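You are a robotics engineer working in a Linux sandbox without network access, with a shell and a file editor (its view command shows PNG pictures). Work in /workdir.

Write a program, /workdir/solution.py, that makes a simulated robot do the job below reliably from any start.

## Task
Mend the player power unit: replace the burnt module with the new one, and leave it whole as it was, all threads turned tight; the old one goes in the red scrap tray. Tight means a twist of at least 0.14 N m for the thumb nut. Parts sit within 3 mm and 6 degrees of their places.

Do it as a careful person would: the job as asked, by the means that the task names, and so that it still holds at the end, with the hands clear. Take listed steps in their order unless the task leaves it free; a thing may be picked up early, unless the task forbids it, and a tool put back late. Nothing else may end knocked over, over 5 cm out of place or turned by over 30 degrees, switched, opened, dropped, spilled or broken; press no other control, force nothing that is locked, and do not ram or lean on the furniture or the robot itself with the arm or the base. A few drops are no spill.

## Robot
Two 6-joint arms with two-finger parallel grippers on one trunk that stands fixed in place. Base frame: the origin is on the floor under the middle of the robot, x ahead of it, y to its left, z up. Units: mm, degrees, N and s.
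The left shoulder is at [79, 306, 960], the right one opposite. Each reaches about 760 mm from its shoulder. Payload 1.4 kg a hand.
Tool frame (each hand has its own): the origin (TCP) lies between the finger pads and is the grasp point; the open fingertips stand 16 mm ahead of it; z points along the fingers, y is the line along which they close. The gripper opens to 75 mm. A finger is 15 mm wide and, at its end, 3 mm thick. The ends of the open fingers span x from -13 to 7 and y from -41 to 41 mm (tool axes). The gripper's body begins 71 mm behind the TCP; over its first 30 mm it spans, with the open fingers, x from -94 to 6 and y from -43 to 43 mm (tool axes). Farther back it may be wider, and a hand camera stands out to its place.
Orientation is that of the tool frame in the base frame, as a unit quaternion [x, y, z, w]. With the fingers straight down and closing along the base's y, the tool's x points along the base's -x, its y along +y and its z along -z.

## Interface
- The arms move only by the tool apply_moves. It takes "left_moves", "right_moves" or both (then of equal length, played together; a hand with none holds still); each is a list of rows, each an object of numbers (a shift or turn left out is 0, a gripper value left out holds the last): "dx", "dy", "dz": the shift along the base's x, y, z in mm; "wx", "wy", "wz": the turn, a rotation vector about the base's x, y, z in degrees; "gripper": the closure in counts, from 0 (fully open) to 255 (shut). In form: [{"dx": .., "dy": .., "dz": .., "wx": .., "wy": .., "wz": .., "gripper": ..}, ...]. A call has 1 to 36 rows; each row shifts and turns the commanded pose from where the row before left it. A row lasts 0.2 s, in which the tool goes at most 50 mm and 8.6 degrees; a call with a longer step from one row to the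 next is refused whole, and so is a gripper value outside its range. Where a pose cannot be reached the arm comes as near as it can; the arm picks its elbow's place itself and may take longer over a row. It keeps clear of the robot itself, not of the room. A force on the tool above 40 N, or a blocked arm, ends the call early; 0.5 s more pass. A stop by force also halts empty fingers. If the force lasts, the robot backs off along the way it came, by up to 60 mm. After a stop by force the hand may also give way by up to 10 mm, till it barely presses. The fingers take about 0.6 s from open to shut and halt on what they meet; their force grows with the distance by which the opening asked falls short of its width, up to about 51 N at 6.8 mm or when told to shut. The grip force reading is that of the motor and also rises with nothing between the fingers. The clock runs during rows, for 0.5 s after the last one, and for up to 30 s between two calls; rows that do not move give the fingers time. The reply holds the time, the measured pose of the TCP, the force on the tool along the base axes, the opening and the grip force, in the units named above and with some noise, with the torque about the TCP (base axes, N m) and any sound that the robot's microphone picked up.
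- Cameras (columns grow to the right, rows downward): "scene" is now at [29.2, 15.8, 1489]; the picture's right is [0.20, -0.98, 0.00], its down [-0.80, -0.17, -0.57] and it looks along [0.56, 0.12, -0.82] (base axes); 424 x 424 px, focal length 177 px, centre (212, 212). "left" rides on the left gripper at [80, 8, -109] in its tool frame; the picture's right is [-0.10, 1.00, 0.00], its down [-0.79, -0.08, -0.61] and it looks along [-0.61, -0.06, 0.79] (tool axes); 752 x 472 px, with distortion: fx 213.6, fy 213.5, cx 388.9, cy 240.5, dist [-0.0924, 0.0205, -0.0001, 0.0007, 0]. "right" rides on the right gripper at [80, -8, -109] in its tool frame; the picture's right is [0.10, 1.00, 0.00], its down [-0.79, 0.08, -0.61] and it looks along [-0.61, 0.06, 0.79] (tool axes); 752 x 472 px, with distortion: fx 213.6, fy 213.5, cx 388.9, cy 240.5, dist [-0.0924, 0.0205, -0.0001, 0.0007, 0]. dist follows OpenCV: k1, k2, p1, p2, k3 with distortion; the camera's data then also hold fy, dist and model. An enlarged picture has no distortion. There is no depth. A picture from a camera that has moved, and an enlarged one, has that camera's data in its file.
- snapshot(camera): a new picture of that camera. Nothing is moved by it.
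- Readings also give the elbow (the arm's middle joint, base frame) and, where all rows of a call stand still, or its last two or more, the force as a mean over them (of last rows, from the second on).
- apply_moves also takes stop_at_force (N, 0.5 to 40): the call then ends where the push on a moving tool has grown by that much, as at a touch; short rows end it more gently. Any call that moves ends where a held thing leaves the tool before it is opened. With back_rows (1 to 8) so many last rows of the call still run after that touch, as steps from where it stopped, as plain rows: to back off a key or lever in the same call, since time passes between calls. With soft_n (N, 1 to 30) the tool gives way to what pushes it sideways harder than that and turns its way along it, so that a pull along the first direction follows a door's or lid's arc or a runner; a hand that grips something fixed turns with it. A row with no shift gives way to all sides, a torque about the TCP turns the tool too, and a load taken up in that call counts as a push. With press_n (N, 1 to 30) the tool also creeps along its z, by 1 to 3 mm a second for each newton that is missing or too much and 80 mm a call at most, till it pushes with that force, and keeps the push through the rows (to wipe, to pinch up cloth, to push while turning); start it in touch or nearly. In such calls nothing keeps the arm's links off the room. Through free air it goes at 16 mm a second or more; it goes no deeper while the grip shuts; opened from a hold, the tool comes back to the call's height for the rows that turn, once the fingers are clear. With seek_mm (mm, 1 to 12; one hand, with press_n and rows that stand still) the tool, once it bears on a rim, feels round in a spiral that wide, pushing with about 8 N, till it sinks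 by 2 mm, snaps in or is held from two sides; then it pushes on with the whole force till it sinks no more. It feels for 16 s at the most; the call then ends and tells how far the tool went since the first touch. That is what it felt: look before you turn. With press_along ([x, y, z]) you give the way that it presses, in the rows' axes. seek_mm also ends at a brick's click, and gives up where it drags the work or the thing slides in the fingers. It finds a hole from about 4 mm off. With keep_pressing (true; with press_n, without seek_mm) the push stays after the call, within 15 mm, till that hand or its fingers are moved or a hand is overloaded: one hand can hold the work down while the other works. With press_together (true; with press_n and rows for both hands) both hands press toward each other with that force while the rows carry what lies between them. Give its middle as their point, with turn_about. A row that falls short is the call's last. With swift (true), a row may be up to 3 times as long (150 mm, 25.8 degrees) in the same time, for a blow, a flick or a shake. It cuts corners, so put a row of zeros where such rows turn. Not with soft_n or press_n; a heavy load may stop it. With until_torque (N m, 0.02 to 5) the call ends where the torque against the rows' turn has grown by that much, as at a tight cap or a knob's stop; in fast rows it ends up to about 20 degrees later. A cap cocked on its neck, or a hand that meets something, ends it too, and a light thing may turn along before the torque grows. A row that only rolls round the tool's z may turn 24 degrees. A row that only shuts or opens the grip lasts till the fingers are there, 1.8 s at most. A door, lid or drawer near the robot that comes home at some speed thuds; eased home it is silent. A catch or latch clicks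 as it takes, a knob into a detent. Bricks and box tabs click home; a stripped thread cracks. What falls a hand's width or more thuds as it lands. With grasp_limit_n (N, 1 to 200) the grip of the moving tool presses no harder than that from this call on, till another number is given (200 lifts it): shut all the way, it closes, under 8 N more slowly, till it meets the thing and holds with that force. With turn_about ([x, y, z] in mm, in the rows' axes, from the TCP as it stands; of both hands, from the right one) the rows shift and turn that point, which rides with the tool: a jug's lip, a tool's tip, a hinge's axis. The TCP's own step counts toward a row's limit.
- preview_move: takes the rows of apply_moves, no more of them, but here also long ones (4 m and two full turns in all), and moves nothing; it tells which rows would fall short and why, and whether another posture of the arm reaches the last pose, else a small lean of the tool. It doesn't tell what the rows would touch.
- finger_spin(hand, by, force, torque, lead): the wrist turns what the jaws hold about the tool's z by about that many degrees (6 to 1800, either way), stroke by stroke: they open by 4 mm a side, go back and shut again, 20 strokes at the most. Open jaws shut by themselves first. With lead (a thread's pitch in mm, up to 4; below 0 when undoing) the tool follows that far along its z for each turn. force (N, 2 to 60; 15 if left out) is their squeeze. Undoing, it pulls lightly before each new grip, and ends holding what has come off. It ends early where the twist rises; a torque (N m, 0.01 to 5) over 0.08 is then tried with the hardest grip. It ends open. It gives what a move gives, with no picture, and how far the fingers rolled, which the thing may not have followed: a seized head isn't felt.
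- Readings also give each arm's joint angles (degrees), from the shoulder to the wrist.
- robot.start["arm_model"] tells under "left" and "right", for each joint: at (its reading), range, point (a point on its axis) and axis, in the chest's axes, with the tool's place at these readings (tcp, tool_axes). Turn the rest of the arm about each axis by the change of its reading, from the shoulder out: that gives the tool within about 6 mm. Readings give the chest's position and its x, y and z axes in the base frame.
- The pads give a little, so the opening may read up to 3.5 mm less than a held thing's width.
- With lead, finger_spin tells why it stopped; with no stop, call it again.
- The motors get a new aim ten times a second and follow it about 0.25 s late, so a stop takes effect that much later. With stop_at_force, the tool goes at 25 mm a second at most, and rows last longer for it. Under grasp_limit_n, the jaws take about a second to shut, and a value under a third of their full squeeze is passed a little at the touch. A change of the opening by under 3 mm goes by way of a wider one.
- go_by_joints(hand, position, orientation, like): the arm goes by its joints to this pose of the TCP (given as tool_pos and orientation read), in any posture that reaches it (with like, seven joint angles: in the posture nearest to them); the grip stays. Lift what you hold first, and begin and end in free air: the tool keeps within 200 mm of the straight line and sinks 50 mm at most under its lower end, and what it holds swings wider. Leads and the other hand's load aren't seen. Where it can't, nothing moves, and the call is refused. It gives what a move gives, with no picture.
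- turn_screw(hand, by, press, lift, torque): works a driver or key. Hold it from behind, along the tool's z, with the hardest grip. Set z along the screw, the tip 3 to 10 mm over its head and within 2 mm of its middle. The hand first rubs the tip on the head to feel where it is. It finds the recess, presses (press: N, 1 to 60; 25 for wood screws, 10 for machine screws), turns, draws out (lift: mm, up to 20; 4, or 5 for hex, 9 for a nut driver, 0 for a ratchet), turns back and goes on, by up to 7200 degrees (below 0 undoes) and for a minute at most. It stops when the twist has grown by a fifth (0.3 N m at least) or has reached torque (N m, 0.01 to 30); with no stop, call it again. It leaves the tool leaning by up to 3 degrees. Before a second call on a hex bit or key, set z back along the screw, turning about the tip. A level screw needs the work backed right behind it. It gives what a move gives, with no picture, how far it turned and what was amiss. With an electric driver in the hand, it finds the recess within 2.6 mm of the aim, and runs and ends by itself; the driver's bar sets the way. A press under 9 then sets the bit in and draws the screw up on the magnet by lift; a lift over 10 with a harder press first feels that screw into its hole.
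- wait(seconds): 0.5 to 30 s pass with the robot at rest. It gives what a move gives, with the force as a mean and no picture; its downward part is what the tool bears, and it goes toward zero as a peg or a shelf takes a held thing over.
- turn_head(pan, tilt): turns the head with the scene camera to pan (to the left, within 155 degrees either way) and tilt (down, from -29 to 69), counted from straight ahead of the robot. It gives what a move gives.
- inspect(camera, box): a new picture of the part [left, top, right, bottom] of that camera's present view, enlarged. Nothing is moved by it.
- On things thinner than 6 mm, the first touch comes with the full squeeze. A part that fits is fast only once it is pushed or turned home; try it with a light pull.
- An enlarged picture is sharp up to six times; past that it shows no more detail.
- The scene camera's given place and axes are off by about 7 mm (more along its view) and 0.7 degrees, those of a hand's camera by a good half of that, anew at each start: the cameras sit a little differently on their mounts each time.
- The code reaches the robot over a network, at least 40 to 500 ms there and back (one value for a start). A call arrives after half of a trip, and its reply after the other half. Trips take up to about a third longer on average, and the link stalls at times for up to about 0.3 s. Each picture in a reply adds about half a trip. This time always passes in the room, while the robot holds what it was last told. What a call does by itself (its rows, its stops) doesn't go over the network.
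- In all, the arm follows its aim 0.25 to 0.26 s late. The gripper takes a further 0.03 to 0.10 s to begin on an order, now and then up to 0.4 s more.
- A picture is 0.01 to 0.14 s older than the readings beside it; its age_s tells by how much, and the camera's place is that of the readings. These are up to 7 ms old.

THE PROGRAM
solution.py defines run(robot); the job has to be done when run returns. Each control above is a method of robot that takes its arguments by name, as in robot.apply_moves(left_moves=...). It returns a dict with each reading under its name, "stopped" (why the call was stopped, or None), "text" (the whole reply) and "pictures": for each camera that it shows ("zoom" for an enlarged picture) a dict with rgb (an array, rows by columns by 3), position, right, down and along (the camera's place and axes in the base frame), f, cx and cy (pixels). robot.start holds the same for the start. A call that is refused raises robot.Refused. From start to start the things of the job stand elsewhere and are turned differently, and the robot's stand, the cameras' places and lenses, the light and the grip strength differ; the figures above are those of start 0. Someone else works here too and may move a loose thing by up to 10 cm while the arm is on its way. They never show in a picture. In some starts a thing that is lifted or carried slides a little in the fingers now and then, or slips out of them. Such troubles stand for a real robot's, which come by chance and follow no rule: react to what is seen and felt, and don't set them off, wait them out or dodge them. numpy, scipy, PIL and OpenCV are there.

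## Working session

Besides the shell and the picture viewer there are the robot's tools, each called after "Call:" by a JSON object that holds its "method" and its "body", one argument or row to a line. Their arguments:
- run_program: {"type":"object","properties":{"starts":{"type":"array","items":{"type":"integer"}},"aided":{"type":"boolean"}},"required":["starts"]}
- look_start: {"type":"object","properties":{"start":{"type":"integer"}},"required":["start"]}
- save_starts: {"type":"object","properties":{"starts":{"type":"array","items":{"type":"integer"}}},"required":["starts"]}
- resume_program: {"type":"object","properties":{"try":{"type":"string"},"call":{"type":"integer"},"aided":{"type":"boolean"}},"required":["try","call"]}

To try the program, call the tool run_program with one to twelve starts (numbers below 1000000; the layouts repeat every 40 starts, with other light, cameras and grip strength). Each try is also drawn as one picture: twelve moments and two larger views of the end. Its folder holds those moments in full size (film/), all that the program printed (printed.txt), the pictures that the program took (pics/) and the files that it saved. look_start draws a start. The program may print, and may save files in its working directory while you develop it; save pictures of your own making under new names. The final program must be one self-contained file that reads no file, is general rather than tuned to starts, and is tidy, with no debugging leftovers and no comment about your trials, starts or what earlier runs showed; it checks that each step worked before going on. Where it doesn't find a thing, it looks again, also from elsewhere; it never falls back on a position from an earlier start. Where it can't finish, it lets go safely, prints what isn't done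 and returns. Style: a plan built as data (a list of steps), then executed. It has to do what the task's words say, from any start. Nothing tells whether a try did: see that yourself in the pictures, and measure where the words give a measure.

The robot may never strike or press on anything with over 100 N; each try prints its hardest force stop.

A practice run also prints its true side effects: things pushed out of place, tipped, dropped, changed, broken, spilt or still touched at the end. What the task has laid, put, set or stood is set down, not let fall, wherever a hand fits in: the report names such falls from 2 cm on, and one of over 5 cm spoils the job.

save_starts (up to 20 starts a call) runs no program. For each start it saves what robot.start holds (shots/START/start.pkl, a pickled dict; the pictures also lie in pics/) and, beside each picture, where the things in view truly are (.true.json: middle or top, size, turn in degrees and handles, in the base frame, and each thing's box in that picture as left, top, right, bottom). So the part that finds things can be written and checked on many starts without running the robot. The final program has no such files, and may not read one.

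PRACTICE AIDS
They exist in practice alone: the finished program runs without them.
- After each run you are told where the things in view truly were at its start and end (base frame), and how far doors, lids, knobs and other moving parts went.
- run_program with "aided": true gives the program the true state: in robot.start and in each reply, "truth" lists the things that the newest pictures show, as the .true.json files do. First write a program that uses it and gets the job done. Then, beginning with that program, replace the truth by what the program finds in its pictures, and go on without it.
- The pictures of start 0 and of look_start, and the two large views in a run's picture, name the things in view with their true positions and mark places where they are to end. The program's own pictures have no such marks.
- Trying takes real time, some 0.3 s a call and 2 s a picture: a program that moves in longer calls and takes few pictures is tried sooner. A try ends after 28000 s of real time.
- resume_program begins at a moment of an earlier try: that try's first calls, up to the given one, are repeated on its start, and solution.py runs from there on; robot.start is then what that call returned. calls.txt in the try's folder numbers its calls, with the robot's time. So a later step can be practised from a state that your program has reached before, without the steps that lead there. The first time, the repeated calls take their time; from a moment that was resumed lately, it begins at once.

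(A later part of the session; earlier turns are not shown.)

Call:
{"method": "run_program", "body": {
  "starts": [63,48,50,52,54,56,57,58,59,61],
  "aided": true
}}

```text
start 63: the program ran to its end; ended at 1224 s after 635 calls; force stops 0; side effects: none; picture: runs/048_start63/film.png
truly, at the start (base frame, mm): power unit case middle [474.0, 182.0, 780.0], turned -39.0 degrees; vented cover middle [474.0, 182.0, 793.0], turned -39.0 degrees; new module middle [536.0, -120.0, 757.0], turned 75.0 degrees; heat sink clamp middle [455.0, 190.0, 789.0], turned -39.0 degrees; thumb nut middle [414.0, 231.0, 809.0], turned -39.0 degrees; thumb nut middle [535.0, 133.0, 809.0], turned -39.0 degrees; red scrap tray top [440.0, -75.0, 754.0], turned -90.0 degrees; scrap tray middle [440.0, -75.0, 760.0], turned -90.0 degrees; parts pad middle [565.0, -55.0, 754.0], turned -90.0 degrees; power unit leaflet middle [489.0, -375.0, 883.0], turned -90.0 degrees
truly, at the end (base frame, mm): power unit case middle [467.0, 186.0, 780.0], turned -38.0 degrees; heat sink middle [448.0, 194.0, 781.0], turned -38.0 degrees; vented cover middle [468.0, 186.0, 793.0], turned -38.0 degrees; new module middle [447.0, 193.0, 771.0], turned -38.0 degrees; heat sink clamp middle [447.0, 193.0, 789.0], turned -38.0 degrees; thumb nut middle [405.0, 233.0, 809.0], turned -49.0 degrees; thumb nut middle [529.0, 138.0, 809.0], turned -55.0 degrees; burnt module middle [447.0, -79.0, 761.0], turned -43.0 degrees; red scrap tray top [441.0, -76.0, 754.0], turned -90.0 degrees; power unit leaflet middle [489.0, -375.0, 883.0], turned -90.0 degrees; scrap tray middle [441.0, -76.0, 760.0], turned -90.0 degrees
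truly, parts that move: tweezers leg turns from 0 (shut) to 4 (open) degrees: -0 at the start, -0 to -0 on the way, -0 at the end; pump release button slides from 0 (shut) to 2 (open) mm: -0 at the start, -0 to -0 on the way, -0 at the end; pump plunger slides from 0 (shut) to 36 (open) mm: -0 at the start, -0 to -0 on the way, -0 at the end; narrow ribbon cable turns from -12 (shut) to 80 (open) degrees: 2 at the start, 2 to 2 on the way, 2 at the end
take_off cover: the left arm DROP TEST row 6 of 15
reached step 16 1223.8 #635

start 48: the program ran to its end; ended at 1971 s after 761 calls; force stops 0; side effects: none; picture: runs/048_start48/film.png
truly, at the start (base frame, mm): power unit case middle [476.0, 143.0, 780.0], turned -102.0 degrees; heat sink middle [475.0, 164.0, 781.0], turned -102.0 degrees; vented cover middle [476.0, 143.0, 793.0], turned -102.0 degrees; new module middle [582.0, 72.0, 757.0], turned -93.0 degrees; thumb nut middle [492.0, 219.0, 809.0], turned -102.0 degrees; thumb nut middle [461.0, 67.0, 809.0], turned -102.0 degrees; red scrap tray top [440.0, -75.0, 754.0], turned -90.0 degrees; scrap tray middle [440.0, -75.0, 760.0], turned -90.0 degrees; parts pad middle [565.0, -55.0, 754.0], turned -90.0 degrees; power unit leaflet middle [472.0, -357.0, 883.0], turned -86.0 degrees
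truly, at the end (base frame, mm): power unit case middle [445.0, 224.0, 780.0], turned -95.0 degrees; heat sink middle [552.0, 323.0, 756.0], turned 3.0 degrees; vented cover middle [472.0, 541.0, 777.0], turned -59.0 degrees; heat sink clamp middle [538.0, 432.0, 759.0], turned 16.0 degrees; thumb nut middle [469.0, 380.0, 757.0], turned 106.0 degrees; thumb nut middle [523.0, 382.0, 757.0], turned -151.0 degrees; burnt module middle [445.0, -77.0, 761.0], turned -45.0 degrees; red scrap tray top [440.0, -75.0, 754.0], turned -90.0 degrees; desoldering pump middle [770.0, 578.0, 759.0], turned -34.0 degrees; pump release button middle [786.0, 567.0, 771.0], slid to -0.0 (shut 0.0, open 2.0); pump plunger middle [833.0, 535.0, 763.0], slid to -0.0 (shut 0.0, open 36.0); power unit leaflet middle [471.0, -358.0, 883.0], turned -86.0 degrees; tweezers leg middle [814.0, 409.0, 755.0], turned to -0.0 degrees (shut 0.0, open 4.0); blue thread tape middle [855.0, 629.0, 756.0], turned -90.0 degrees; narrow ribbon cable middle [846.0, 707.0, 756.0], turned to 2.0 degrees (shut -12.0, open 80.0); main circuit board middle [808.0, 796.0, 786.0], turned -92.0 degrees
truly, parts that move: pump release button slides from 0 (shut) to 2 (open) mm: -0 at the start, -0 to -0 on the way, -0 at the end; pump plunger slides from 0 (shut) to 36 (open) mm: -0 at the start, -0 to -0 on the way, -0 at the end; tweezers leg turns from 0 (shut) to 4 (open) degrees: -0 at the start, -0 to -0 on the way, -0 at the end; narrow ribbon cable turns from -12 (shut) to 80 (open) degrees: 2 at the start, 2 to 2 on the way, 2 at the end; wide ribbon cable turns from -12 (shut) to 80 (open) degrees: -0 at the start, -0 to -0 on the way, -0 at the end
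fit new module: the left arm stopped in row 12 (left hand): the held thing left the tool; the commanded pose is now the measured one
fit new module: the new module is not to be found
fit new module: no clear way for the right arm
fit new module: no clear way for the right arm
fit new module: no clear way for the right arm
fit new module: the new module is not to be found
fit new module: the new module is not to be found
fit new module: the new module is not to be found
fit new module: no clear way for the right arm
fit new module: no clear way for the right arm
fit new module: the new module is not to be found
fit new module: the new module is not to be found

start 50: the program ran to its end; ended at 1343 s after 677 calls; force stops 0; side effects: none; picture: runs/048_start50/film.png
truly, at the start (base frame, mm): power unit case middle [415.0, 98.0, 780.0], turned -73.0 degrees; heat sink middle [403.0, 115.0, 781.0], turned -73.0 degrees; vented cover middle [415.0, 98.0, 793.0], turned -73.0 degrees; new module middle [507.0, -43.0, 757.0], turned -23.0 degrees; thumb nut middle [392.0, 173.0, 809.0], turned -73.0 degrees; thumb nut middle [437.0, 23.0, 809.0], turned -73.0 degrees; red scrap tray top [403.0, -83.0, 754.0], turned 150.0 degrees; scrap tray middle [403.0, -83.0, 760.0], turned 150.0 degrees; parts pad middle [515.0, -105.0, 754.0], turned -90.0 degrees; power unit leaflet middle [432.0, -390.0, 883.0], turned -87.0 degrees; player front panel middle [722.0, 122.0, 789.0], turned -5.0 degrees
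truly, at the end (base frame, mm): power unit case middle [402.0, 98.0, 780.0], turned -72.0 degrees; heat sink middle [391.0, 116.0, 781.0], turned -72.0 degrees; vented cover middle [403.0, 98.0, 793.0], turned -72.0 degrees; new module middle [390.0, 116.0, 771.0], turned -73.0 degrees; heat sink clamp middle [390.0, 116.0, 789.0], turned -72.0 degrees; thumb nut middle [378.0, 173.0, 809.0], turned 160.0 degrees; thumb nut middle [426.0, 24.0, 809.0], turned 176.0 degrees; burnt module middle [407.0, -88.0, 761.0], turned -48.0 degrees; red scrap tray top [404.0, -84.0, 754.0], turned 150.0 degrees; power unit leaflet middle [432.0, -390.0, 883.0], turned -87.0 degrees; scrap tray middle [404.0, -84.0, 760.0], turned 150.0 degrees
truly, parts that move: pump release button slides from 0 (shut) to 2 (open) mm: -0 at the start, -0 to -0 on the way, -0 at the end; pump plunger slides from 0 (shut) to 36 (open) mm: -0 at the start, -0 to -0 on the way, -0 at the end; narrow ribbon cable turns from -12 (shut) to 80 (open) degrees: 2 at the start, 2 to 2 on the way, 2 at the end; tweezers leg turns from 0 (shut) to 4 (open) degrees: -0 at the start, -0 to -0 on the way, -0 at the end; wide ribbon cable turns from -12 (shut) to 80 (open) degrees: -0 at the start, -0 to -0 on the way, -0 at the end
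reached step 16 1343.1 #677

start 52: the program ran to its end; ended at 1165 s after 657 calls; force stops 0; side effects: none; picture: runs/048_start52/film.png
truly, at the start (base frame, mm): power unit case middle [473.0, 96.0, 780.0], turned -131.0 degrees; heat sink middle [481.0, 115.0, 781.0], turned -131.0 degrees; vented cover middle [473.0, 96.0, 793.0], turned -131.0 degrees; new module middle [442.0, -121.0, 757.0], turned -123.0 degrees; thumb nut middle [524.0, 155.0, 809.0], turned -131.0 degrees; thumb nut middle [421.0, 38.0, 809.0], turned -131.0 degrees; red scrap tray top [440.0, -225.0, 754.0], turned -90.0 degrees; scrap tray middle [440.0, -225.0, 760.0], turned -90.0 degrees; parts pad middle [565.0, -205.0, 754.0], turned -90.0 degrees
truly, at the end (base frame, mm): power unit case middle [471.0, 99.0, 780.0], turned -132.0 degrees; heat sink middle [480.0, 117.0, 781.0], turned -131.0 degrees; vented cover middle [470.0, 98.0, 793.0], turned -132.0 degrees; new module middle [480.0, 118.0, 771.0], turned -132.0 degrees; heat sink clamp middle [480.0, 118.0, 789.0], turned -132.0 degrees; thumb nut middle [523.0, 157.0, 809.0], turned 93.0 degrees; thumb nut middle [419.0, 41.0, 809.0], turned -136.0 degrees; burnt module middle [447.0, -229.0, 761.0], turned -54.0 degrees; red scrap tray top [442.0, -228.0, 754.0], turned -90.0 degrees; scrap tray middle [442.0, -228.0, 760.0], turned -90.0 degrees; power unit leaflet middle [482.0, -514.0, 883.0], turned -91.0 degrees
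truly, parts that move: tweezers leg turns from 0 (shut) to 4 (open) degrees: -0 at the start, -0 to -0 on the way, -0 at the end; meter dial turns from 0 (shut) to 180 (open) degrees: 90 at the start, 90 to 90 on the way, 90 at the end; narrow ribbon cable turns from -12 (shut) to 80 (open) degrees: 2 at the start, 2 to 2 on the way, 2 at the end; wide ribbon cable turns from -12 (shut) to 80 (open) degrees: -0 at the start, -0 to -0 on the way, -0 at the end; pump release button slides from 0 (shut) to 2 (open) mm: -0 at the start, -0 to -0 on the way, -0 at the end
reached step 16 1164.7 #657

start 54: the program ran to its end; ended at 139 s after 62 calls; force stops 0; side effects: none; picture: runs/048_start54/film.png
truly, at the start (base frame, mm): power unit case middle [389.0, 142.0, 780.0], turned -69.0 degrees; heat sink middle [376.0, 159.0, 781.0], turned -69.0 degrees; vented cover middle [389.0, 142.0, 793.0], turned -69.0 degrees; new module middle [353.0, 7.0, 757.0], turned -32.0 degrees; thumb nut middle [360.0, 215.0, 809.0], turned -69.0 degrees; thumb nut middle [417.0, 70.0, 809.0], turned -69.0 degrees; red scrap tray top [340.0, -75.0, 754.0], turned -90.0 degrees; scrap tray middle [340.0, -75.0, 760.0], turned -90.0 degrees; parts pad middle [465.0, -55.0, 754.0], turned -90.0 degrees; power unit leaflet middle [388.0, -351.0, 883.0], turned -90.0 degrees; soldering iron middle [618.0, -155.0, 789.0], turned 0.0 degrees; player front panel middle [672.0, 172.0, 789.0], turned -5.0 degrees; large cross screwdriver middle [624.0, 126.0, 795.0], turned -178.0 degrees; solder reel middle [586.0, -228.0, 761.0], turned 0.0 degrees; iron stand middle [629.0, -155.0, 779.0], turned -90.0 degrees; player top cover middle [687.0, 80.0, 765.0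], turned -95.0 degrees
truly, at the end (base frame, mm): power unit case middle [389.0, 142.0, 780.0], turned -69.0 degrees; heat sink middle [376.0, 159.0, 781.0], turned -69.0 degrees; vented cover middle [389.0, 142.0, 793.0], turned -69.0 degrees; new module middle [353.0, 7.0, 757.0], turned -32.0 degrees; thumb nut middle [360.0, 215.0, 809.0], turned -69.0 degrees; thumb nut middle [417.0, 70.0, 809.0], turned -69.0 degrees; red scrap tray top [340.0, -75.0, 754.0], turned -90.0 degrees; power unit leaflet middle [388.0, -351.0, 883.0], turned -90.0 degrees; scrap tray middle [340.0, -75.0, 760.0], turned -90.0 degrees
survey: the power unit is not in sight
survey: the power unit is not in sight
survey: the power unit is not in sight
survey: the power unit is not in sight
survey: the power unit is not in sight
survey: the power unit is not in sight
survey: the power unit is not in sight
survey: the power unit is not in sight
survey: the power unit is not in sight
survey: the power unit is not in sight
survey: the power unit is not in sight
survey: the power unit is not in sight

start 56: the program ran to its end; ended at 1287 s after 718 calls; force stops 0; side effects: none; picture: runs/048_start56/film.png
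truly, at the start (base frame, mm): power unit case middle [518.0, 32.0, 780.0], turned -113.0 degrees; vented cover middle [518.0, 32.0, 793.0], turned -113.0 degrees; new module middle [607.0, -105.0, 757.0], turned 46.0 degrees; thumb nut middle [549.0, 104.0, 809.0], turned -113.0 degrees; thumb nut middle [487.0, -39.0, 809.0], turned -113.0 degrees; red scrap tray top [524.0, -158.0, 754.0], turned -1.0 degrees; scrap tray middle [524.0, -158.0, 760.0], turned -1.0 degrees; parts pad middle [615.0, -155.0, 754.0], turned -90.0 degrees; power unit leaflet middle [524.0, -458.0, 883.0], turned -93.0 degrees
truly, at the end (base frame, mm): power unit case middle [511.0, 49.0, 780.0], turned -113.0 degrees; heat sink middle [514.0, 69.0, 781.0], turned -114.0 degrees; vented cover middle [512.0, 49.0, 793.0], turned -114.0 degrees; new module middle [514.0, 69.0, 771.0], turned -114.0 degrees; heat sink clamp middle [514.0, 69.0, 789.0], turned -114.0 degrees; thumb nut middle [542.0, 120.0, 809.0], turned -119.0 degrees; thumb nut middle [480.0, -23.0, 809.0], turned -124.0 degrees; burnt module middle [528.0, -159.0, 761.0], turned -45.0 degrees; red scrap tray top [525.0, -159.0, 754.0], turned -1.0 degrees; power unit leaflet middle [524.0, -458.0, 883.0], turned -93.0 degrees
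truly, parts that move: narrow ribbon cable turns from -12 (shut) to 80 (open) degrees: 2 at the start, 2 to 2 on the way, 2 at the end; pump release button slides from 0 (shut) to 2 (open) mm: -0 at the start, -0 to -0 on the way, -0 at the end; pump plunger slides from 0 (shut) to 36 (open) mm: -0 at the start, -0 to -0 on the way, -0 at the end; wide ribbon cable turns from -12 (shut) to 80 (open) degrees: -0 at the start, -0 to -0 on the way, -0 at the end; tweezers leg turns from 0 (shut) to 4 (open) degrees: -0 at the start, -0 to -0 on the way, -0 at the end
fit cover: the left arm stopped in row 13 (left hand): the held thing left the tool; the commanded pose is now the measured one
reached step 16 1287.0 #718

start 57: the program ran to its end; ended at 1138 s after 631 calls; force stops 0; side effects: none; picture: runs/048_start57/film.png
truly, at the start (base frame, mm): power unit case middle [437.0, 72.0, 780.0], turned -113.0 degrees; heat sink middle [439.0, 92.0, 781.0], turned -113.0 degrees; vented cover middle [437.0, 72.0, 793.0], turned -113.0 degrees; new module middle [444.0, -79.0, 757.0], turned 46.0 degrees; thumb nut middle [468.0, 143.0, 809.0], turned -113.0 degrees; thumb nut middle [406.0, 0.0, 809.0], turned -113.0 degrees; red scrap tray top [440.0, -175.0, 754.0], turned -90.0 degrees; scrap tray middle [440.0, -175.0, 760.0], turned -90.0 degrees; parts pad middle [565.0, -155.0, 754.0], turned -90.0 degrees
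truly, at the end (base frame, mm): power unit case middle [427.0, 72.0, 780.0], turned -112.0 degrees; heat sink middle [429.0, 92.0, 781.0], turned -111.0 degrees; vented cover middle [426.0, 71.0, 793.0], turned -112.0 degrees; new module middle [429.0, 93.0, 771.0], turned -111.0 degrees; heat sink clamp middle [429.0, 93.0, 789.0], turned -112.0 degrees; thumb nut middle [456.0, 144.0, 809.0], turned -96.0 degrees; thumb nut middle [398.0, 0.0, 809.0], turned 100.0 degrees; burnt module middle [445.0, -179.0, 761.0], turned -51.0 degrees; red scrap tray top [443.0, -178.0, 754.0], turned -90.0 degrees; power unit leaflet middle [485.0, -468.0, 883.0], turned -92.0 degrees; scrap tray middle [443.0, -178.0, 760.0], turned -90.0 degrees
truly, parts that move: pump release button slides from 0 (shut) to 2 (open) mm: -0 at the start, -0 to -0 on the way, -0 at the end; pump plunger slides from 0 (shut) to 36 (open) mm: -0 at the start, -0 to -0 on the way, -0 at the end; narrow ribbon cable turns from -12 (shut) to 80 (open) degrees: 2 at the start, 2 to 2 on the way, 2 at the end; wide ribbon cable turns from -12 (shut) to 80 (open) degrees: -0 at the start, -0 to -0 on the way, -0 at the end; tweezers leg turns from 0 (shut) to 4 (open) degrees: -0 at the start, -0 to -0 on the way, -0 at the end
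reached step 16 1138.1 #631

start 58: the program ran to its end; ended at 1206 s after 714 calls; force stops 0; side effects: none; picture: runs/048_start58/film.png
truly, at the start (base frame, mm): power unit case middle [461.0, 189.0, 780.0], turned -52.0 degrees; heat sink middle [444.0, 201.0, 781.0], turned -52.0 degrees; vented cover middle [461.0, 189.0, 793.0], turned -52.0 degrees; new module middle [476.0, 53.0, 757.0], turned -172.0 degrees; thumb nut middle [413.0, 251.0, 809.0], turned -52.0 degrees; red scrap tray top [468.0, -31.0, 754.0], turned -167.0 degrees; scrap tray middle [468.0, -31.0, 760.0], turned -167.0 degrees; parts pad middle [565.0, -55.0, 754.0], turned -90.0 degrees; power unit leaflet middle [476.0, -328.0, 883.0], turned -95.0 degrees
truly, at the end (base frame, mm): power unit case middle [459.0, 188.0, 780.0], turned -52.0 degrees; heat sink middle [443.0, 200.0, 781.0], turned -53.0 degrees; vented cover middle [460.0, 188.0, 793.0], turned -52.0 degrees; new module middle [442.0, 200.0, 771.0], turned -53.0 degrees; heat sink clamp middle [442.0, 200.0, 789.0], turned -52.0 degrees; thumb nut middle [412.0, 250.0, 809.0], turned 164.0 degrees; thumb nut middle [507.0, 126.0, 809.0], turned -35.0 degrees; burnt module middle [472.0, -35.0, 761.0], turned -40.0 degrees; red scrap tray top [469.0, -32.0, 754.0], turned -167.0 degrees; power unit leaflet middle [476.0, -328.0, 883.0], turned -95.0 degrees
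truly, parts that move: tweezers leg turns from 0 (shut) to 4 (open) degrees: -0 at the start, -0 to -0 on the way, -0 at the end; pump release button slides from 0 (shut) to 2 (open) mm: -0 at the start, -0 to -0 on the way, -0 at the end; pump plunger slides from 0 (shut) to 36 (open) mm: -0 at the start, -0 to -0 on the way, -0 at the end; narrow ribbon cable turns from -12 (shut) to 80 (open) degrees: 2 at the start, 2 to 2 on the way, 2 at the end
screw_on right nut: the fingers closed to 14.6 mm on the right nut, which is 22 wide
reached step 16 1206.1 #714

start 59: the program ran to its end; ended at 1244 s after 692 calls; force stops 0; side effects: none; picture: runs/048_start59/film.png
truly, at the start (base frame, mm): power unit case middle [552.0, 275.0, 780.0], turned -108.0 degrees; vented cover middle [552.0, 275.0, 793.0], turned -108.0 degrees; new module middle [493.0, 66.0, 757.0], turned 108.0 degrees; thumb nut middle [576.0, 349.0, 809.0], turned -108.0 degrees; thumb nut middle [528.0, 201.0, 809.0], turned -108.0 degrees; red scrap tray top [490.0, -75.0, 754.0], turned -90.0 degrees; scrap tray middle [490.0, -75.0, 760.0], turned -90.0 degrees; parts pad middle [615.0, -55.0, 754.0], turned -90.0 degrees
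truly, at the end (base frame, mm): power unit case middle [549.0, 281.0, 780.0], turned -108.0 degrees; heat sink middle [550.0, 302.0, 781.0], turned -109.0 degrees; vented cover middle [549.0, 280.0, 793.0], turned -108.0 degrees; new module middle [549.0, 302.0, 771.0], turned -109.0 degrees; heat sink clamp middle [549.0, 302.0, 789.0], turned -108.0 degrees; thumb nut middle [573.0, 355.0, 809.0], turned -121.0 degrees; thumb nut middle [524.0, 207.0, 809.0], turned -123.0 degrees; burnt module middle [493.0, -77.0, 761.0], turned -40.0 degrees; red scrap tray top [491.0, -76.0, 754.0], turned -90.0 degrees; power unit leaflet middle [539.0, -375.0, 883.0], turned -90.0 degrees; scrap tray middle [491.0, -76.0, 760.0], turned -90.0 degrees
truly, parts that move: tweezers leg turns from 0 (shut) to 4 (open) degrees: -0 at the start, -0 to -0 on the way, -0 at the end; meter dial turns from 0 (shut) to 180 (open) degrees: 90 at the start, 90 to 90 on the way, 90 at the end; pump release button slides from 0 (shut) to 2 (open) mm: -0 at the start, -0 to -0 on the way, -0 at the end; pump plunger slides from 0 (shut) to 36 (open) mm: -0 at the start, -0 to -0 on the way, -0 at the end
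screw_on right nut: the right nut does not show where it lay
reached step 16 1244.4 #692

start 61: the program ran to its end; ended at 1399 s after 716 calls; force stops 0; side effects: none; picture: runs/048_start61/film.png
truly, at the start (base frame, mm): power unit case middle [487.0, 196.0, 780.0], turned -58.0 degrees; vented cover middle [487.0, 196.0, 793.0], turned -58.0 degrees; new module middle [559.0, 57.0, 757.0], turned 159.0 degrees; heat sink clamp middle [472.0, 210.0, 789.0], turned -58.0 degrees; thumb nut middle [446.0, 262.0, 809.0], turned -58.0 degrees; red scrap tray top [452.0, -26.0, 754.0], turned -23.0 degrees; scrap tray middle [452.0, -26.0, 760.0], turned -23.0 degrees; parts pad middle [565.0, -55.0, 754.0], turned -90.0 degrees; power unit leaflet middle [481.0, -319.0, 883.0], turned -89.0 degrees
truly, at the end (base frame, mm): power unit case middle [473.0, 197.0, 780.0], turned -58.0 degrees; heat sink middle [457.0, 211.0, 781.0], turned -58.0 degrees; vented cover middle [473.0, 197.0, 793.0], turned -58.0 degrees; new module middle [457.0, 211.0, 771.0], turned -58.0 degrees; heat sink clamp middle [457.0, 211.0, 789.0], turned -58.0 degrees; thumb nut middle [432.0, 263.0, 809.0], turned -41.0 degrees; thumb nut middle [514.0, 131.0, 809.0], turned -49.0 degrees; burnt module middle [457.0, -29.0, 761.0], turned -39.0 degrees; red scrap tray top [452.0, -26.0, 754.0], turned -23.0 degrees; power unit leaflet middle [481.0, -319.0, 883.0], turned -89.0 degrees
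truly, parts that move: meter dial turns from 0 (shut) to 180 (open) degrees: 90 at the start, 90 to 90 on the way, 90 at the end; tweezers leg turns from 0 (shut) to 4 (open) degrees: -0 at the start, -0 to -0 on the way, -0 at the end; pump release button slides from 0 (shut) to 2 (open) mm: -0 at the start, -0 to -0 on the way, -0 at the end; pump plunger slides from 0 (shut) to 36 (open) mm: -0 at the start, -0 to -0 on the way, -0 at the end; narrow ribbon cable turns from -12 (shut) to 80 (open) degrees: 2 at the start, 2 to 2 on the way, 2 at the end
fit new module: the new module does not show where it lay
fit new module: the new module is not where it was taken to be
reached step 16 1399.3 #716
```

```bash
cd /workdir; ls runs | tail -15; ls runs/048_start54 | head -50; cat runs/048_start54/printed.txt | head -40; wc -l src/*.py
```

```text
047_start63
047_start65
047_start74
047_start86
047_start95
048_start48
048_start50
048_start52
048_start54
048_start56
048_start57
048_start58
048_start59
048_start61
048_start63
calls.txt
film
film.png
log.txt
pics
printed.txt
solution.py
start.pkl
state0.pkl
state_fail.pkl
v001_find_cover.jpg
v001_find_cover.pkl
v002_find_cover.jpg
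v002_find_cover.pkl
v003_find_cover.jpg
v003_find_cover.pkl
v004_find_cover.jpg
v004_find_cover.pkl
v005_find_cover.jpg
v005_find_cover.pkl
v006_find_cover.jpg
v006_find_cover.pkl
v007_find_cover.jpg
v007_find_cover.pkl
v008_find_cover.jpg
v008_find_cover.pkl
v009_find_cover.jpg
v009_find_cover.pkl
v010_find_cover.jpg
v010_find_cover.pkl
v011_find_cover.jpg
v011_find_cover.pkl
v012_find_cover.jpg
v012_find_cover.pkl
v013_find_cover.jpg
v013_find_cover.pkl
v014_find_cover.jpg
v014_find_cover.pkl
v015_find_cover.jpg
v015_find_cover.pkl
v016_find_cover.jpg
v016_find_cover.pkl
v017_find_cover.jpg
v017_find_cover.pkl
v018_find_cover.jpg
v018_find_cover.pkl
v019_find_cover.jpg
v019_find_cover.pkl
v020_find_cover.jpg
v020_find_cover.pkl
survey: the power unit is not in sight
survey: the power unit is not in sight
survey: the power unit is not in sight
survey: the power unit is not in sight
survey: the power unit is not in sight
survey: the power unit is not in sight
survey: the power unit is not in sight
survey: the power unit is not in sight
survey: the power unit is not in sight
survey: the power unit is not in sight
survey: the power unit is not in sight
survey: the power unit is not in sight
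   157 src/10_geometry.py
   265 src/20_vision.py
   189 src/30_things.py
   167 src/35_search.py
    89 src/40_world.py
   186 src/50_arm.py
   241 src/60_bench.py
   310 src/70_planner.py
   277 src/80_hands.py
   410 src/85_job.py
    48 src/90_run.py
  2339 total
```

```bash
cd /workdir; cat src/35_search.py src/60_bench.py
```

```text
# ---------------------------------------------------------------- finding things on the bench

FAINT, LIKELY, SURE = 0.3, 0.58, 0.7    # the worth of a sighting
SLANTS = ((0, 0), (14, 0), (-14, 0), (28, 0), (-28, 0), (0, 14), (0, -14))


class BenchMap:
    """A picture laid out on the bench's plane; rows run along x and columns along y."""

    CORNER, EXTENT = np.array([200.0, -560.0]), np.array([600, 1320])

    def __init__(self, view, camera, height, pixel=1.5):
        self.eye, self.height, self.pixel = camera[:3, 3], height, pixel
        self.points = self.point(np.moveaxis(np.indices((self.EXTENT / pixel).astype(int)), 0, -1))
        seen = apply(inv(camera), self.points)
        pixels = view.project(seen)
        self.shown = view.inside(pixels, 1) & (seen[..., 2] > 1)
        self.picture = view.sample(pixels)

    def point(self, cells):
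        xy = self.CORNER + self.pixel * np.asarray(cells)
        return np.concatenate([xy, np.full(xy.shape[:-1] + (1,), self.height)], -1)

    def cells(self, points):
        """Where points of the room show on the map."""
        rays = points - self.eye
        return (self.eye[:2] + rays[:, :2] * (self.height - self.eye[2]) / rays[:, 2:] - self.CORNER) / self.pixel

    def raised(self, point, height):
        """Where the line of sight to a point of the map is that high over the bench."""
        return point + (self.eye - point) * height / (self.eye[2] - self.height)

    def likeness(self, paint):
        """From 0 to 1, how much each cell looks like this paint."""
        red, green, blue = np.moveaxis(np.log(self.picture), -1, 0)
        measures = (red - green, paint.red, 0.04), (blue - green, paint.blue, 0.04), (green, np.log(paint.light), 0.2)
        misses = sum(((value - np.clip(value, *limits)) / width) ** 2 for value, limits, width in measures)
        return cv2.morphologyEx(np.float32(np.exp(-misses) * self.shown), cv2.MORPH_CLOSE, np.ones((3, 3)))

    def stencil(self, shape, T):
        """Weights that count the cells under the shape for it and those round it against it, and their first cell."""
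        polygons = [self.cells(apply(T, solid.corners)) for solid in shape.solids]
        cells = np.concatenate(polygons)
        corner = np.floor(cells.min(0)).astype(int) - 4
        inside = np.zeros(np.ceil(cells.max(0)).astype(int) + 5 - corner, np.float32)
        for polygon in polygons:
            cv2.fillConvexPoly(inside, cv2.convexHull(np.int32(16 * (polygon - corner)[:, ::-1])), 1, shift=4)
        ring = cv2.dilate(inside, np.ones((7, 7))) - cv2.dilate(inside, np.ones((3, 3)))
        return inside / inside.sum() - 0.6 * ring / ring.sum(), corner

    def match(self, likeness, shape, T, reach=0):
        """How well the shape covers a patch of its paint when it is moved by up to reach cells, and that move in mm."""
        weights, corner = self.stencil(shape, T)
        size = np.add(weights.shape, 2 * reach)
        window = cv2.getRectSubPix(likeness, tuple(size[::-1]), tuple((corner - reach + (size - 1) / 2)[::-1]))
        _, best, _, at = cv2.minMaxLoc(cv2.matchTemplate(window, weights, cv2.TM_CCORR))
        return best, self.pixel * (np.array(at[::-1]) - reach)

    def front_edge(self, behind, y0, y1):
        """x of the longest straight step in brightness that runs along the bench ahead of the robot."""
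        columns = slice(*((np.array([y0, y1]) - self.CORNER[1]) / self.pixel).astype(int))
        level = np.log(cv2.GaussianBlur(self.picture.mean(2), (0, 0), 1.5))[:, columns]
        steps = np.abs(level[4:] - level[:-4]) * (self.shown[4:] & self.shown[:-4])[:, columns]
        profile = np.percentile(ndimage.maximum_filter1d(steps, 5, axis=0), 30, axis=1)
        x = self.CORNER[0] + self.pixel * (np.arange(len(profile)) + 2)
        profile[x > behind] = 0
        return x[profile >= 0.6 * profile.max()].max()

    def paper_corner(self, edge, right_of):
        """The near left corner of a big pale thing that stands behind the edge, if there is one."""
        points, level = self.points, self.picture.min(2)
        strip = self.shown & (points[..., 0] > edge) & (points[..., 0] < edge + 200)
        pale = strip & (points[..., 1] < right_of) & (level > 1.5 * np.percentile(level[strip], 25))
        pale &= level > 0.75 * self.picture.max(2)
        labels, _ = ndimage.label(ndimage.binary_opening(pale, np.ones((9, 9))))
        areas = np.bincount(labels.ravel(), minlength=2)[1:] * self.pixel ** 2
        if areas.max() < 6000:
            return None
        x, y, _ = points[labels == areas.argmax() + 1].T
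        return np.percentile(x, 0.5), np.percentile(y, 99.5)


def resting_turns(thing):
    """For each face on which it can lie, the turns that a search starts from."""
    yaws = np.linspace(0, 180, int(norm(thing.size[:2]) * np.pi / 9), endpoint=False)
    return [[rot(z=yaw) @ face for yaw in (yaws[:1] if thing.round and abs(face[2, 2]) > 0.5 else yaws)]
            for face in thing.faces]


def lowest(thing, T):
    return apply(T, thing.corners)[:, 2].min()


def levelled(thing, T, within=None):
    """The pose in which it lies flat on a face, or None if it leans."""
    axis = np.abs(T[2, :3]).argmax()
    turn = np.degrees(np.cross(T[:3, axis] * np.sign(T[2, axis]), UP))
    return turned(T, rot(*turn), apply(T, thing.middle)) if norm(turn) < (within or thing.slant) else None


def lying_at(thing, x, y, z, R):
    """The pose with this turn whose middle is over x, y and whose lowest corner is at z."""
    middle = R @ thing.middle
    return pose((x - middle[0], y - middle[1], z - lowest(thing, pose(R=R))), R)


def patches(bench_map, likeness, thing, rise):
    """Poses at which the thing would cover a patch of its paint, the best first; the map is gone through tile by tile."""
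    reach, found = int(max(thing.size.max() / 2, 24) / bench_map.pixel), []
    mass = cv2.boxFilter(likeness, -1, (int(thing.size.max() / bench_map.pixel),) * 2, normalize=False)
    worth = ndimage.maximum_filter(mass, 2 * reach) * bench_map.pixel ** 2 > 0.3 * np.sort(thing.size)[1:].prod()
    for cell in reach + 2 * reach * np.argwhere(worth[reach::2 * reach, reach::2 * reach]):
        x, y, _ = bench_map.raised(bench_map.point(cell), rise + thing.middle[2])
        for turns in resting_turns(thing):
            poses = [lying_at(thing, x, y, bench_map.height + rise, R) for R in turns]
            found.append(max(((*bench_map.match(likeness, thing.shape, T, reach), T) for T in poses), key=lambda m: m[0]))
    found.sort(key=lambda entry: -entry[0])
    scale = 1 - (rise + thing.middle[2]) / (bench_map.eye[2] - bench_map.height)
    return [shifted(T, *(scale * move)) for match, move, T in found if match > 0.2]


def slanted(view, camera, bench_map, likeness, thing, poses, blockers):
    """Where a big thing's sketch settles near these level poses, if the thing may as well lean on something."""
    fits = []
    for T, slant in product(poses, SLANTS) if thing.sketch else ():
        T = lying_at(thing, *apply(T, thing.middle)[:2], bench_map.height, T[:3, :3] @ rot(*slant))
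        T = shifted(T, *(0.75 * bench_map.match(likeness, thing.shape, T, 12)[1]))
        fits.append(fit_shape(view, thing.sketch, inv(camera) @ T, LOOSE, blockers, reaches=(24, 16, 12, 8, 6, 4, 2), thin=2))
    return [camera @ fit.pose for fit in sorted(fits, key=merit)[-6:]]


def recognise(view, camera, thing, guesses, blockers, worth):
    """Fits of the thing at the most promising of these poses, on whichever face and at whatever slant, the best first."""
    back, thin = inv(camera), max(1, len(thing.shape.edges) // 250)
    tilt = 14 if thing.tumbles else 2

    def fit(guess, **options):
        turn = np.kron(np.eye(2), guess[:3, :3].T)
        spread = turn @ np.diag(np.square([8, 8, 10, tilt, tilt, 12])) @ turn.T
        return fit_shape(view, thing.shape, back @ guess, spread, blockers, **options)

    def best(poses, count):
        rough = [(fit(T, reaches=(4, 2), thin=thin), T) for T in poses]
        rough.sort(key=lambda pair: -pair[0].even * pair[0].count / (pair[0].count + 30))
        return [fit(T, start=first.pose) for first, T in rough[:count]]

    def variants(T):
        if not thing.tumbles:
            return [T @ flat(shift, 0, 0, 180) for shift in {thing.shape.period, -thing.shape.period}]
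        core = np.concatenate([solid.corners for solid in thing.shape.solids]).mean(0)
        turns = [rot(z=yaw) @ rot(x=roll) for yaw in (0, 180) for roll in range(0, 360, 45)]
        sight = apply(inv(T), camera[:3, 3]) - core
        facing = rot(*np.degrees(np.cross(UP * np.sign(sight[2]), sight / norm(sight))))
        turns += [facing @ R for R in turns[::4]] + [rot(y=25), rot(y=-25), rot(z=90)]
        return [T @ turned(np.eye(4), R, core) for R in turns]

    def distinct(fits):
        """The best at each place; a face that explains more of the picture goes before a bare outline."""
        kept = []
        for one in sorted(fits, key=lambda one: -worth(one) - 0.25 * np.log(one.count + 1)):
            if all(norm(np.cross(one.pose[:3, 3], other.pose[:3, 3])) > 25 * norm(one.pose[:3, 3]) for other in kept):
                kept.append(one)
        return sorted(kept, key=worth, reverse=True)
    fits = distinct(best(guesses, 14))[:4]
    return distinct(fits + [other for first in fits for other in best(variants(camera @ first.pose), 6)])


# ---------------------------------------------------------------- the things' places, and the looks that keep them true

SEATED = (0.7, 0.7, 0.5, 1, 1, 1.5)     # how far a thing may be from its believed place: mm and degrees
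LYING = (4, 4, 1.5, 2, 2, 6)
ROUGH = (8, 8, 4, 3, 3, 6)              # as another camera saw it, or not flat on the bench
FLAT = (8, 8, 1, 1, 1, 6)
HELD = (2, 0.5, 2, 2, 5, 2)
GOOD_FIT, CLEAR_FIT = 0.6, 0.76
FARTHEST = 760.0                        # nothing beyond this x can be reached
FREE_DEPTH = 240.0                      # of the strip along the bench's edge on which things may be put
CLUTTER = Solid.prism(rectangle(0, 800, -50, 50), 0, 70)

Sighting = namedtuple("Sighting", "worth pose middle camera")


def around(T, points, margin):
    """The points at a pose, each with a cube round it."""
    return (apply(T, points)[:, None] + margin * np.array(list(product((-1, 1), repeat=3)))).reshape(-1, 3)


class Workbench:
    """A thing is on the "unit", on the "bench" or in a hand ("left", "right"); its place is in that frame."""

    def __init__(self, link):
        self.link, self.world = link, World(link.readings)
        self.arms = {name: Arm(link, self.world, name) for name in ("left", "right")}
        self.things = make_things()
        self.top = Solid.prism(rectangle(100, 1400, -1000, 1200), -200, -1)
        self.edge, self.leaflet, self.unit_found = 200.0, None, False

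    def frame(self, thing):
        """The pose of what the thing is on, as a function of the filter's state."""
        if thing.on in self.arms:
            hand, joints = thing.on, self.arms[thing.on].joints()
            return lambda state=None: self.world.tool(hand, joints, state)
        return self.world.unit if thing.on == "unit" else self.world.bench

    def pose(self, thing):
        return self.frame(thing)() @ thing.place

    def put(self, thing, on, T=None):
        """Note what the thing is on now."""
        T = self.pose(thing) if T is None else T
        thing.on = on
        thing.place = inv(self.frame(thing)()) @ T

    def forget(self, thing):
        if thing.on:
            thing.last_known, thing.on = apply(self.pose(thing), thing.middle), None

    def off_seat(self, thing):
        """How far the thing is from its seat, along the unit's axes."""
        return (inv(self.world.unit()) @ self.pose(thing))[:3, 3] - thing.seat.place[:3, 3]

    def on_seat(self, thing, height):
        """Whether it is taken to lie level on its mate, less than this far up."""
        *aside, up = self.off_seat(thing)
        return norm(aside) < 3 and -3 < up < height and tilt_of(self.pose(thing)) < 4

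    def held_by(self, arm):
        return next((thing for thing in self.things.values() if thing.on == arm.name), None)

    def unit_parts(self):
        return [thing for thing in self.things.values() if thing.on == "unit"]

    def solids(self, *without):
        """All that stands on the bench or is held, as solids with their poses."""
        solids = [(solid, self.pose(thing)) for thing in self.things.values() for solid in thing.solids
                  if thing.on and thing not in without and (self.unit_found or thing.on != "unit")]
        if self.leaflet is not None:
            solids.append((leaflet_solid(), self.world.bench() @ self.leaflet))
        return solids

    def clutter(self):
        """Blocks for the back of the bench, which is taken to be full but for the room round the things of the job."""
        corners = [apply(self.pose(thing), thing.corners) for thing in self.things.values() if thing.on in ("bench", "unit")]
        corners = np.concatenate(corners)
        return [(CLUTTER, self.world.bench() @ flat(
            np.max(corners[np.abs(corners[:, 1] - y) < 85, 0] + 45, initial=self.edge + FREE_DEPTH), y, 0))
            for y in range(-400, 900, 100)]

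    def blockers(self, *without):
        return self.solids(*without) + [(solid, arm.tool()) for arm in self.arms.values()
                                        for solid in finger_solids(round(arm.opening()))]

    def see_fingers(self, arm):
        """Learn how the hand's camera sits on the gripper."""
        view = arm.look(around(arm.tool(), [(4, -30, 0), (4, 30, 0)], 20))

        def tool(state):
            return self.world.tool(arm.name, self.world.joints_in(view), state)
        fit = self.world.search(view, fingers_shape(arm.opening()), tool, np.eye(4), np.zeros(6))
        if fit.score < GOOD_FIT:
            raise Setback(f"the {arm.name} fingers are not made out")
        self.world.learn(view, fit, tool, np.eye(4), np.zeros(6))

    def see_unit(self, arm):
        """Place the unit and the hand against each other, by the cover or else by the open case."""
        world, cover, case = self.world, self.things["cover"], self.things["case"]
        outer, slack = (cover, (0.5, 0.5, 0.2, 0.2, 0.2, 0.4)) if cover.on == "unit" else (case, np.zeros(6))
        shape, local = outer.shape, outer.seat.place
        for *doubt, joints in ((0.5, 0.5, 0.3, 0), (6, 6, 4, 0.7), (30, 30, 12, 1.5)):
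            world.loosen(World.UNIT, doubt)
            world.loosen(World.JOINTS[arm.name], joints)
            view = arm.look(around(world.unit() @ local, shape.edges[::9, 0], 2 * doubt[0]))
            fit = world.search(view, shape, world.unit, local, slack, self.blockers(outer, case))
            if merit(fit) > GOOD_FIT:
                world.learn(view, fit, world.unit, local, slack)
                return
        self.unit_found = False
        raise Setback("the power unit does not show where it stood")

    def see(self, arm, thing, slack=None, least=GOOD_FIT):
        """Whether the thing shows near its believed place, which is then put right."""
        place, frame = thing.place, self.frame(thing)
        plain = thing.on == "bench" and lowest(thing, place) < 3 and levelled(thing, place) is not None
        if plain:
            place = lying_at(thing, *apply(place, thing.middle)[:2], 0, levelled(thing, place)[:3, :3])
        if slack is None:
            slack = {"unit": SEATED, "bench": LYING if plain and thing.seen_by == arm.name else ROUGH}.get(thing.on, HELD)
        view = arm.look(around(self.pose(thing), thing.corners, 6 + 2 * slack[0]))
        places = [place] + ([] if thing.flip is None or thing.on == "unit" else [place @ thing.flip])
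        fits = [self.world.search(view, thing.shape, frame, place, slack, self.blockers(thing)) for place in places]
        which = -1 if merit(fits[-1]) > merit(fits[0]) + (0.04 if thing.on in self.arms else 0.015) else 0
        if merit(fits[which]) < least:
            return False
        if plain or thing.on != "bench":
            trust = np.multiply(slack, 1 if merit(fits[which]) > CLEAR_FIT else 3)
            self.world.learn(view, fits[which], frame, places[which], trust)
        thing.place, thing.seen_by = inv(frame()) @ self.world.camera(view) @ fits[which].pose, arm.name
        return True

    def take_bearings(self, arm):
        """Put the hand's camera right by the big flat things that it has in view."""
        for thing in (self.things[name] for name in LANDMARKS if self.things[name].on):
            *across, depth = apply(inv(arm.tool() @ self.world.mounts[arm.name]) @ self.pose(thing), thing.middle)
            if depth < 350 and (np.abs(across) < np.multiply(depth, (1.3, 0.9))).all():
                self.see(arm, thing, FLAT, least=SURE)

    def met(self, eye, points, *without):
        """For each line from the eye to a point, the share of its length at which it first meets a solid."""
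        return np.min([solid.crossing(apply(inv(P), eye), apply(inv(P), points), 0) for solid, P in self.solids(*without)]
                      + [np.full(len(points), np.inf)], 0)

    def supported(self, eye, thing, T):
        """The poses along the line of sight at which the thing lies on the bench, or on what stands in that line."""
        ray, on_bench = apply(T, thing.middle) - eye, self.world.bench()[2, 3] - lowest(thing, T)
        rises = np.maximum((self.met(eye, apply(T, thing.shape.edges[::7, 0]), thing) - 1) * ray[2], on_bench) - on_bench
        rises = np.unique((np.r_[0, np.percentile(rises, (0, 70, 98), method="nearest")] / 2).round()) * 2
        return [shifted(T, *(ray * (on_bench + rise) / ray[2])) for rise in rises]

    def rested(self, eye, thing, T, within=None):
        """The nearest pose, as seen from there, in which the thing lies flat on something; T itself if it leans."""
        def doubt(rest):
            under = np.r_[apply(rest, thing.middle)[:2], self.world.bench()[2, 3]]
            ground = under[2] + 100 * max(0, 1 - self.met(under + 100 * UP, under[None], thing)[0])
            return abs(rest[2, 3] - T[2, 3]) + min(8, abs(lowest(thing, rest) - ground))
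        lying = levelled(thing, T, within)
        return T if lying is None else min(self.supported(eye, thing, lying), key=doubt)

    def pick_out(self, view, thing, rise=None, hints=()):
        """The places in this view at which the thing may lie, the likeliest first; rise is its height, where known."""
        camera, height = self.world.camera(view), self.world.bench()[2, 3]
        bench_map, eye = BenchMap(view, camera, height, max(1.5, thing.size.max() / 50)), camera[:3, 3]
        likeness = bench_map.likeness(thing.paint)
        blockers = [(solid, inv(camera) @ T) for solid, T in self.blockers(thing)]
        twins = [apply(self.pose(other), other.middle) - eye for other in self.things.values()
                 if other is not thing and other.on and (other.size == thing.size).all()]

        def rests(T):
            return self.supported(eye, thing, T) if rise is None else [T]

        def possible(T):
            middle = apply(T, thing.middle)
            return self.edge - 10 < middle[0] < FARTHEST and all(
                norm(np.cross(twin, middle - eye)) > 12 * norm(middle - eye) for twin in twins)

        def worth(fit):
            """How well its edges and its paint show, less what speaks against the pose."""
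            T = camera @ fit.pose
            count = len(thing.shape.visible(fit.pose))
            whole = min(1, fit.count / np.clip(0.85 * count, 55, 0.4 * count + 50))
            unpainted = max(0, 0.55 * fit.count / max(count, 1) - bench_map.match(likeness, thing.shape, T)[0])
            afloat = min(abs(rest[2, 3] - T[2, 3]) for rest in rests(T))
            against = 0.8 * unpainted + 0.004 * afloat + 0.05 * (levelled(thing, T) is None)
            return possible(T) * (fit.score + fit.even) / 2 * whole - against * 250 / max(fit.count, 250)
        guesses = [T for T in patches(bench_map, likeness, thing, rise or 0)[:30] if possible(T)]
        leaning = slanted(view, camera, bench_map, likeness, thing, guesses[:4], blockers) if rise is None else []
        guesses = [*hints, *leaning, *(rest for T in guesses for rest in rests(T))]
        fits = recognise(view, camera, thing, guesses[:45], blockers, worth)
        found = [(worth(fit), self.rested(eye, thing, camera @ fit.pose)) for fit in fits]
        return [Sighting(value, T, apply(T, thing.middle), view.camera) for value, T in found if value > FAINT]

    def promise(self, thing, sighting):
        """A sighting's worth, less what its place speaks against it: in the clutter at the back, or far from the last."""
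        away = 0 if thing.last_known is None else norm(sighting.middle - thing.last_known)
        return sighting.worth - 0.002 * max(0, sighting.middle[0] - self.edge - 270) - 0.0002 * away

    def believe(self, thing, sighting):
        self.put(thing, "bench", sighting.pose)
        thing.seen_by = sighting.camera

    def scene_views(self):
        """Pictures of the head camera: closer ones of the bench's left and right, then one of all of it."""
        plain = View(self.link.call("snapshot", camera="scene")["pictures"]["scene"], "scene")
        to_camera = inv(plain.given) @ self.world.bench()
        return [self.link.zoom("scene", plain.project(apply(to_camera, np.c_[rectangle(280, 720, *span), np.zeros(4)])))
                for span in ((-20, 520), (-380, 160), (-480, 720))]

    def find_unit(self, views):
        """Whether the head camera's pictures place the unit: by the cover, or roughly by the open case."""
        world, closed = self.world, self.things["cover"].on == "unit"
        outer = self.things["cover" if closed else "case"]
        for view in views:
            for sighting in self.pick_out(view, outer, outer.seat.place[2, 3]):
                if sighting.worth > (SURE if closed else FAINT):
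                    world.state[World.UNIT] = *sighting.pose[:2, 3], yaw_of(sighting.pose) % 180 - 180
                    world.loosen(World.UNIT, (10, 10, 4))
                    if closed:
                        fit = world.search(view, outer.shape, world.unit, outer.seat.place, SEATED)
                        world.learn(view, fit, world.unit, outer.seat.place, SEATED)
                    return True
        return False

    def find_fixtures(self, view):
        """The bench's edge and the leaflet."""
        x, y, z = self.world.unit()[:3, 3]
        bench_map = BenchMap(view, self.world.camera(view), z)
        self.edge = bench_map.front_edge(x - 40, y - 100, y + 250)
        corner = bench_map.paper_corner(self.edge, y - 120)
        self.leaflet = None if corner is None else flat(*corner, 0)

    def note(self, thing, views):
        """Take a loose thing to lie where one of these pictures clearly shows it."""
        for view in views:
            best = max(self.pick_out(view, thing), key=lambda sighting: self.promise(thing, sighting), default=None)
            if best and self.promise(thing, best) > LIKELY:
                self.believe(thing, best)
                return
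```

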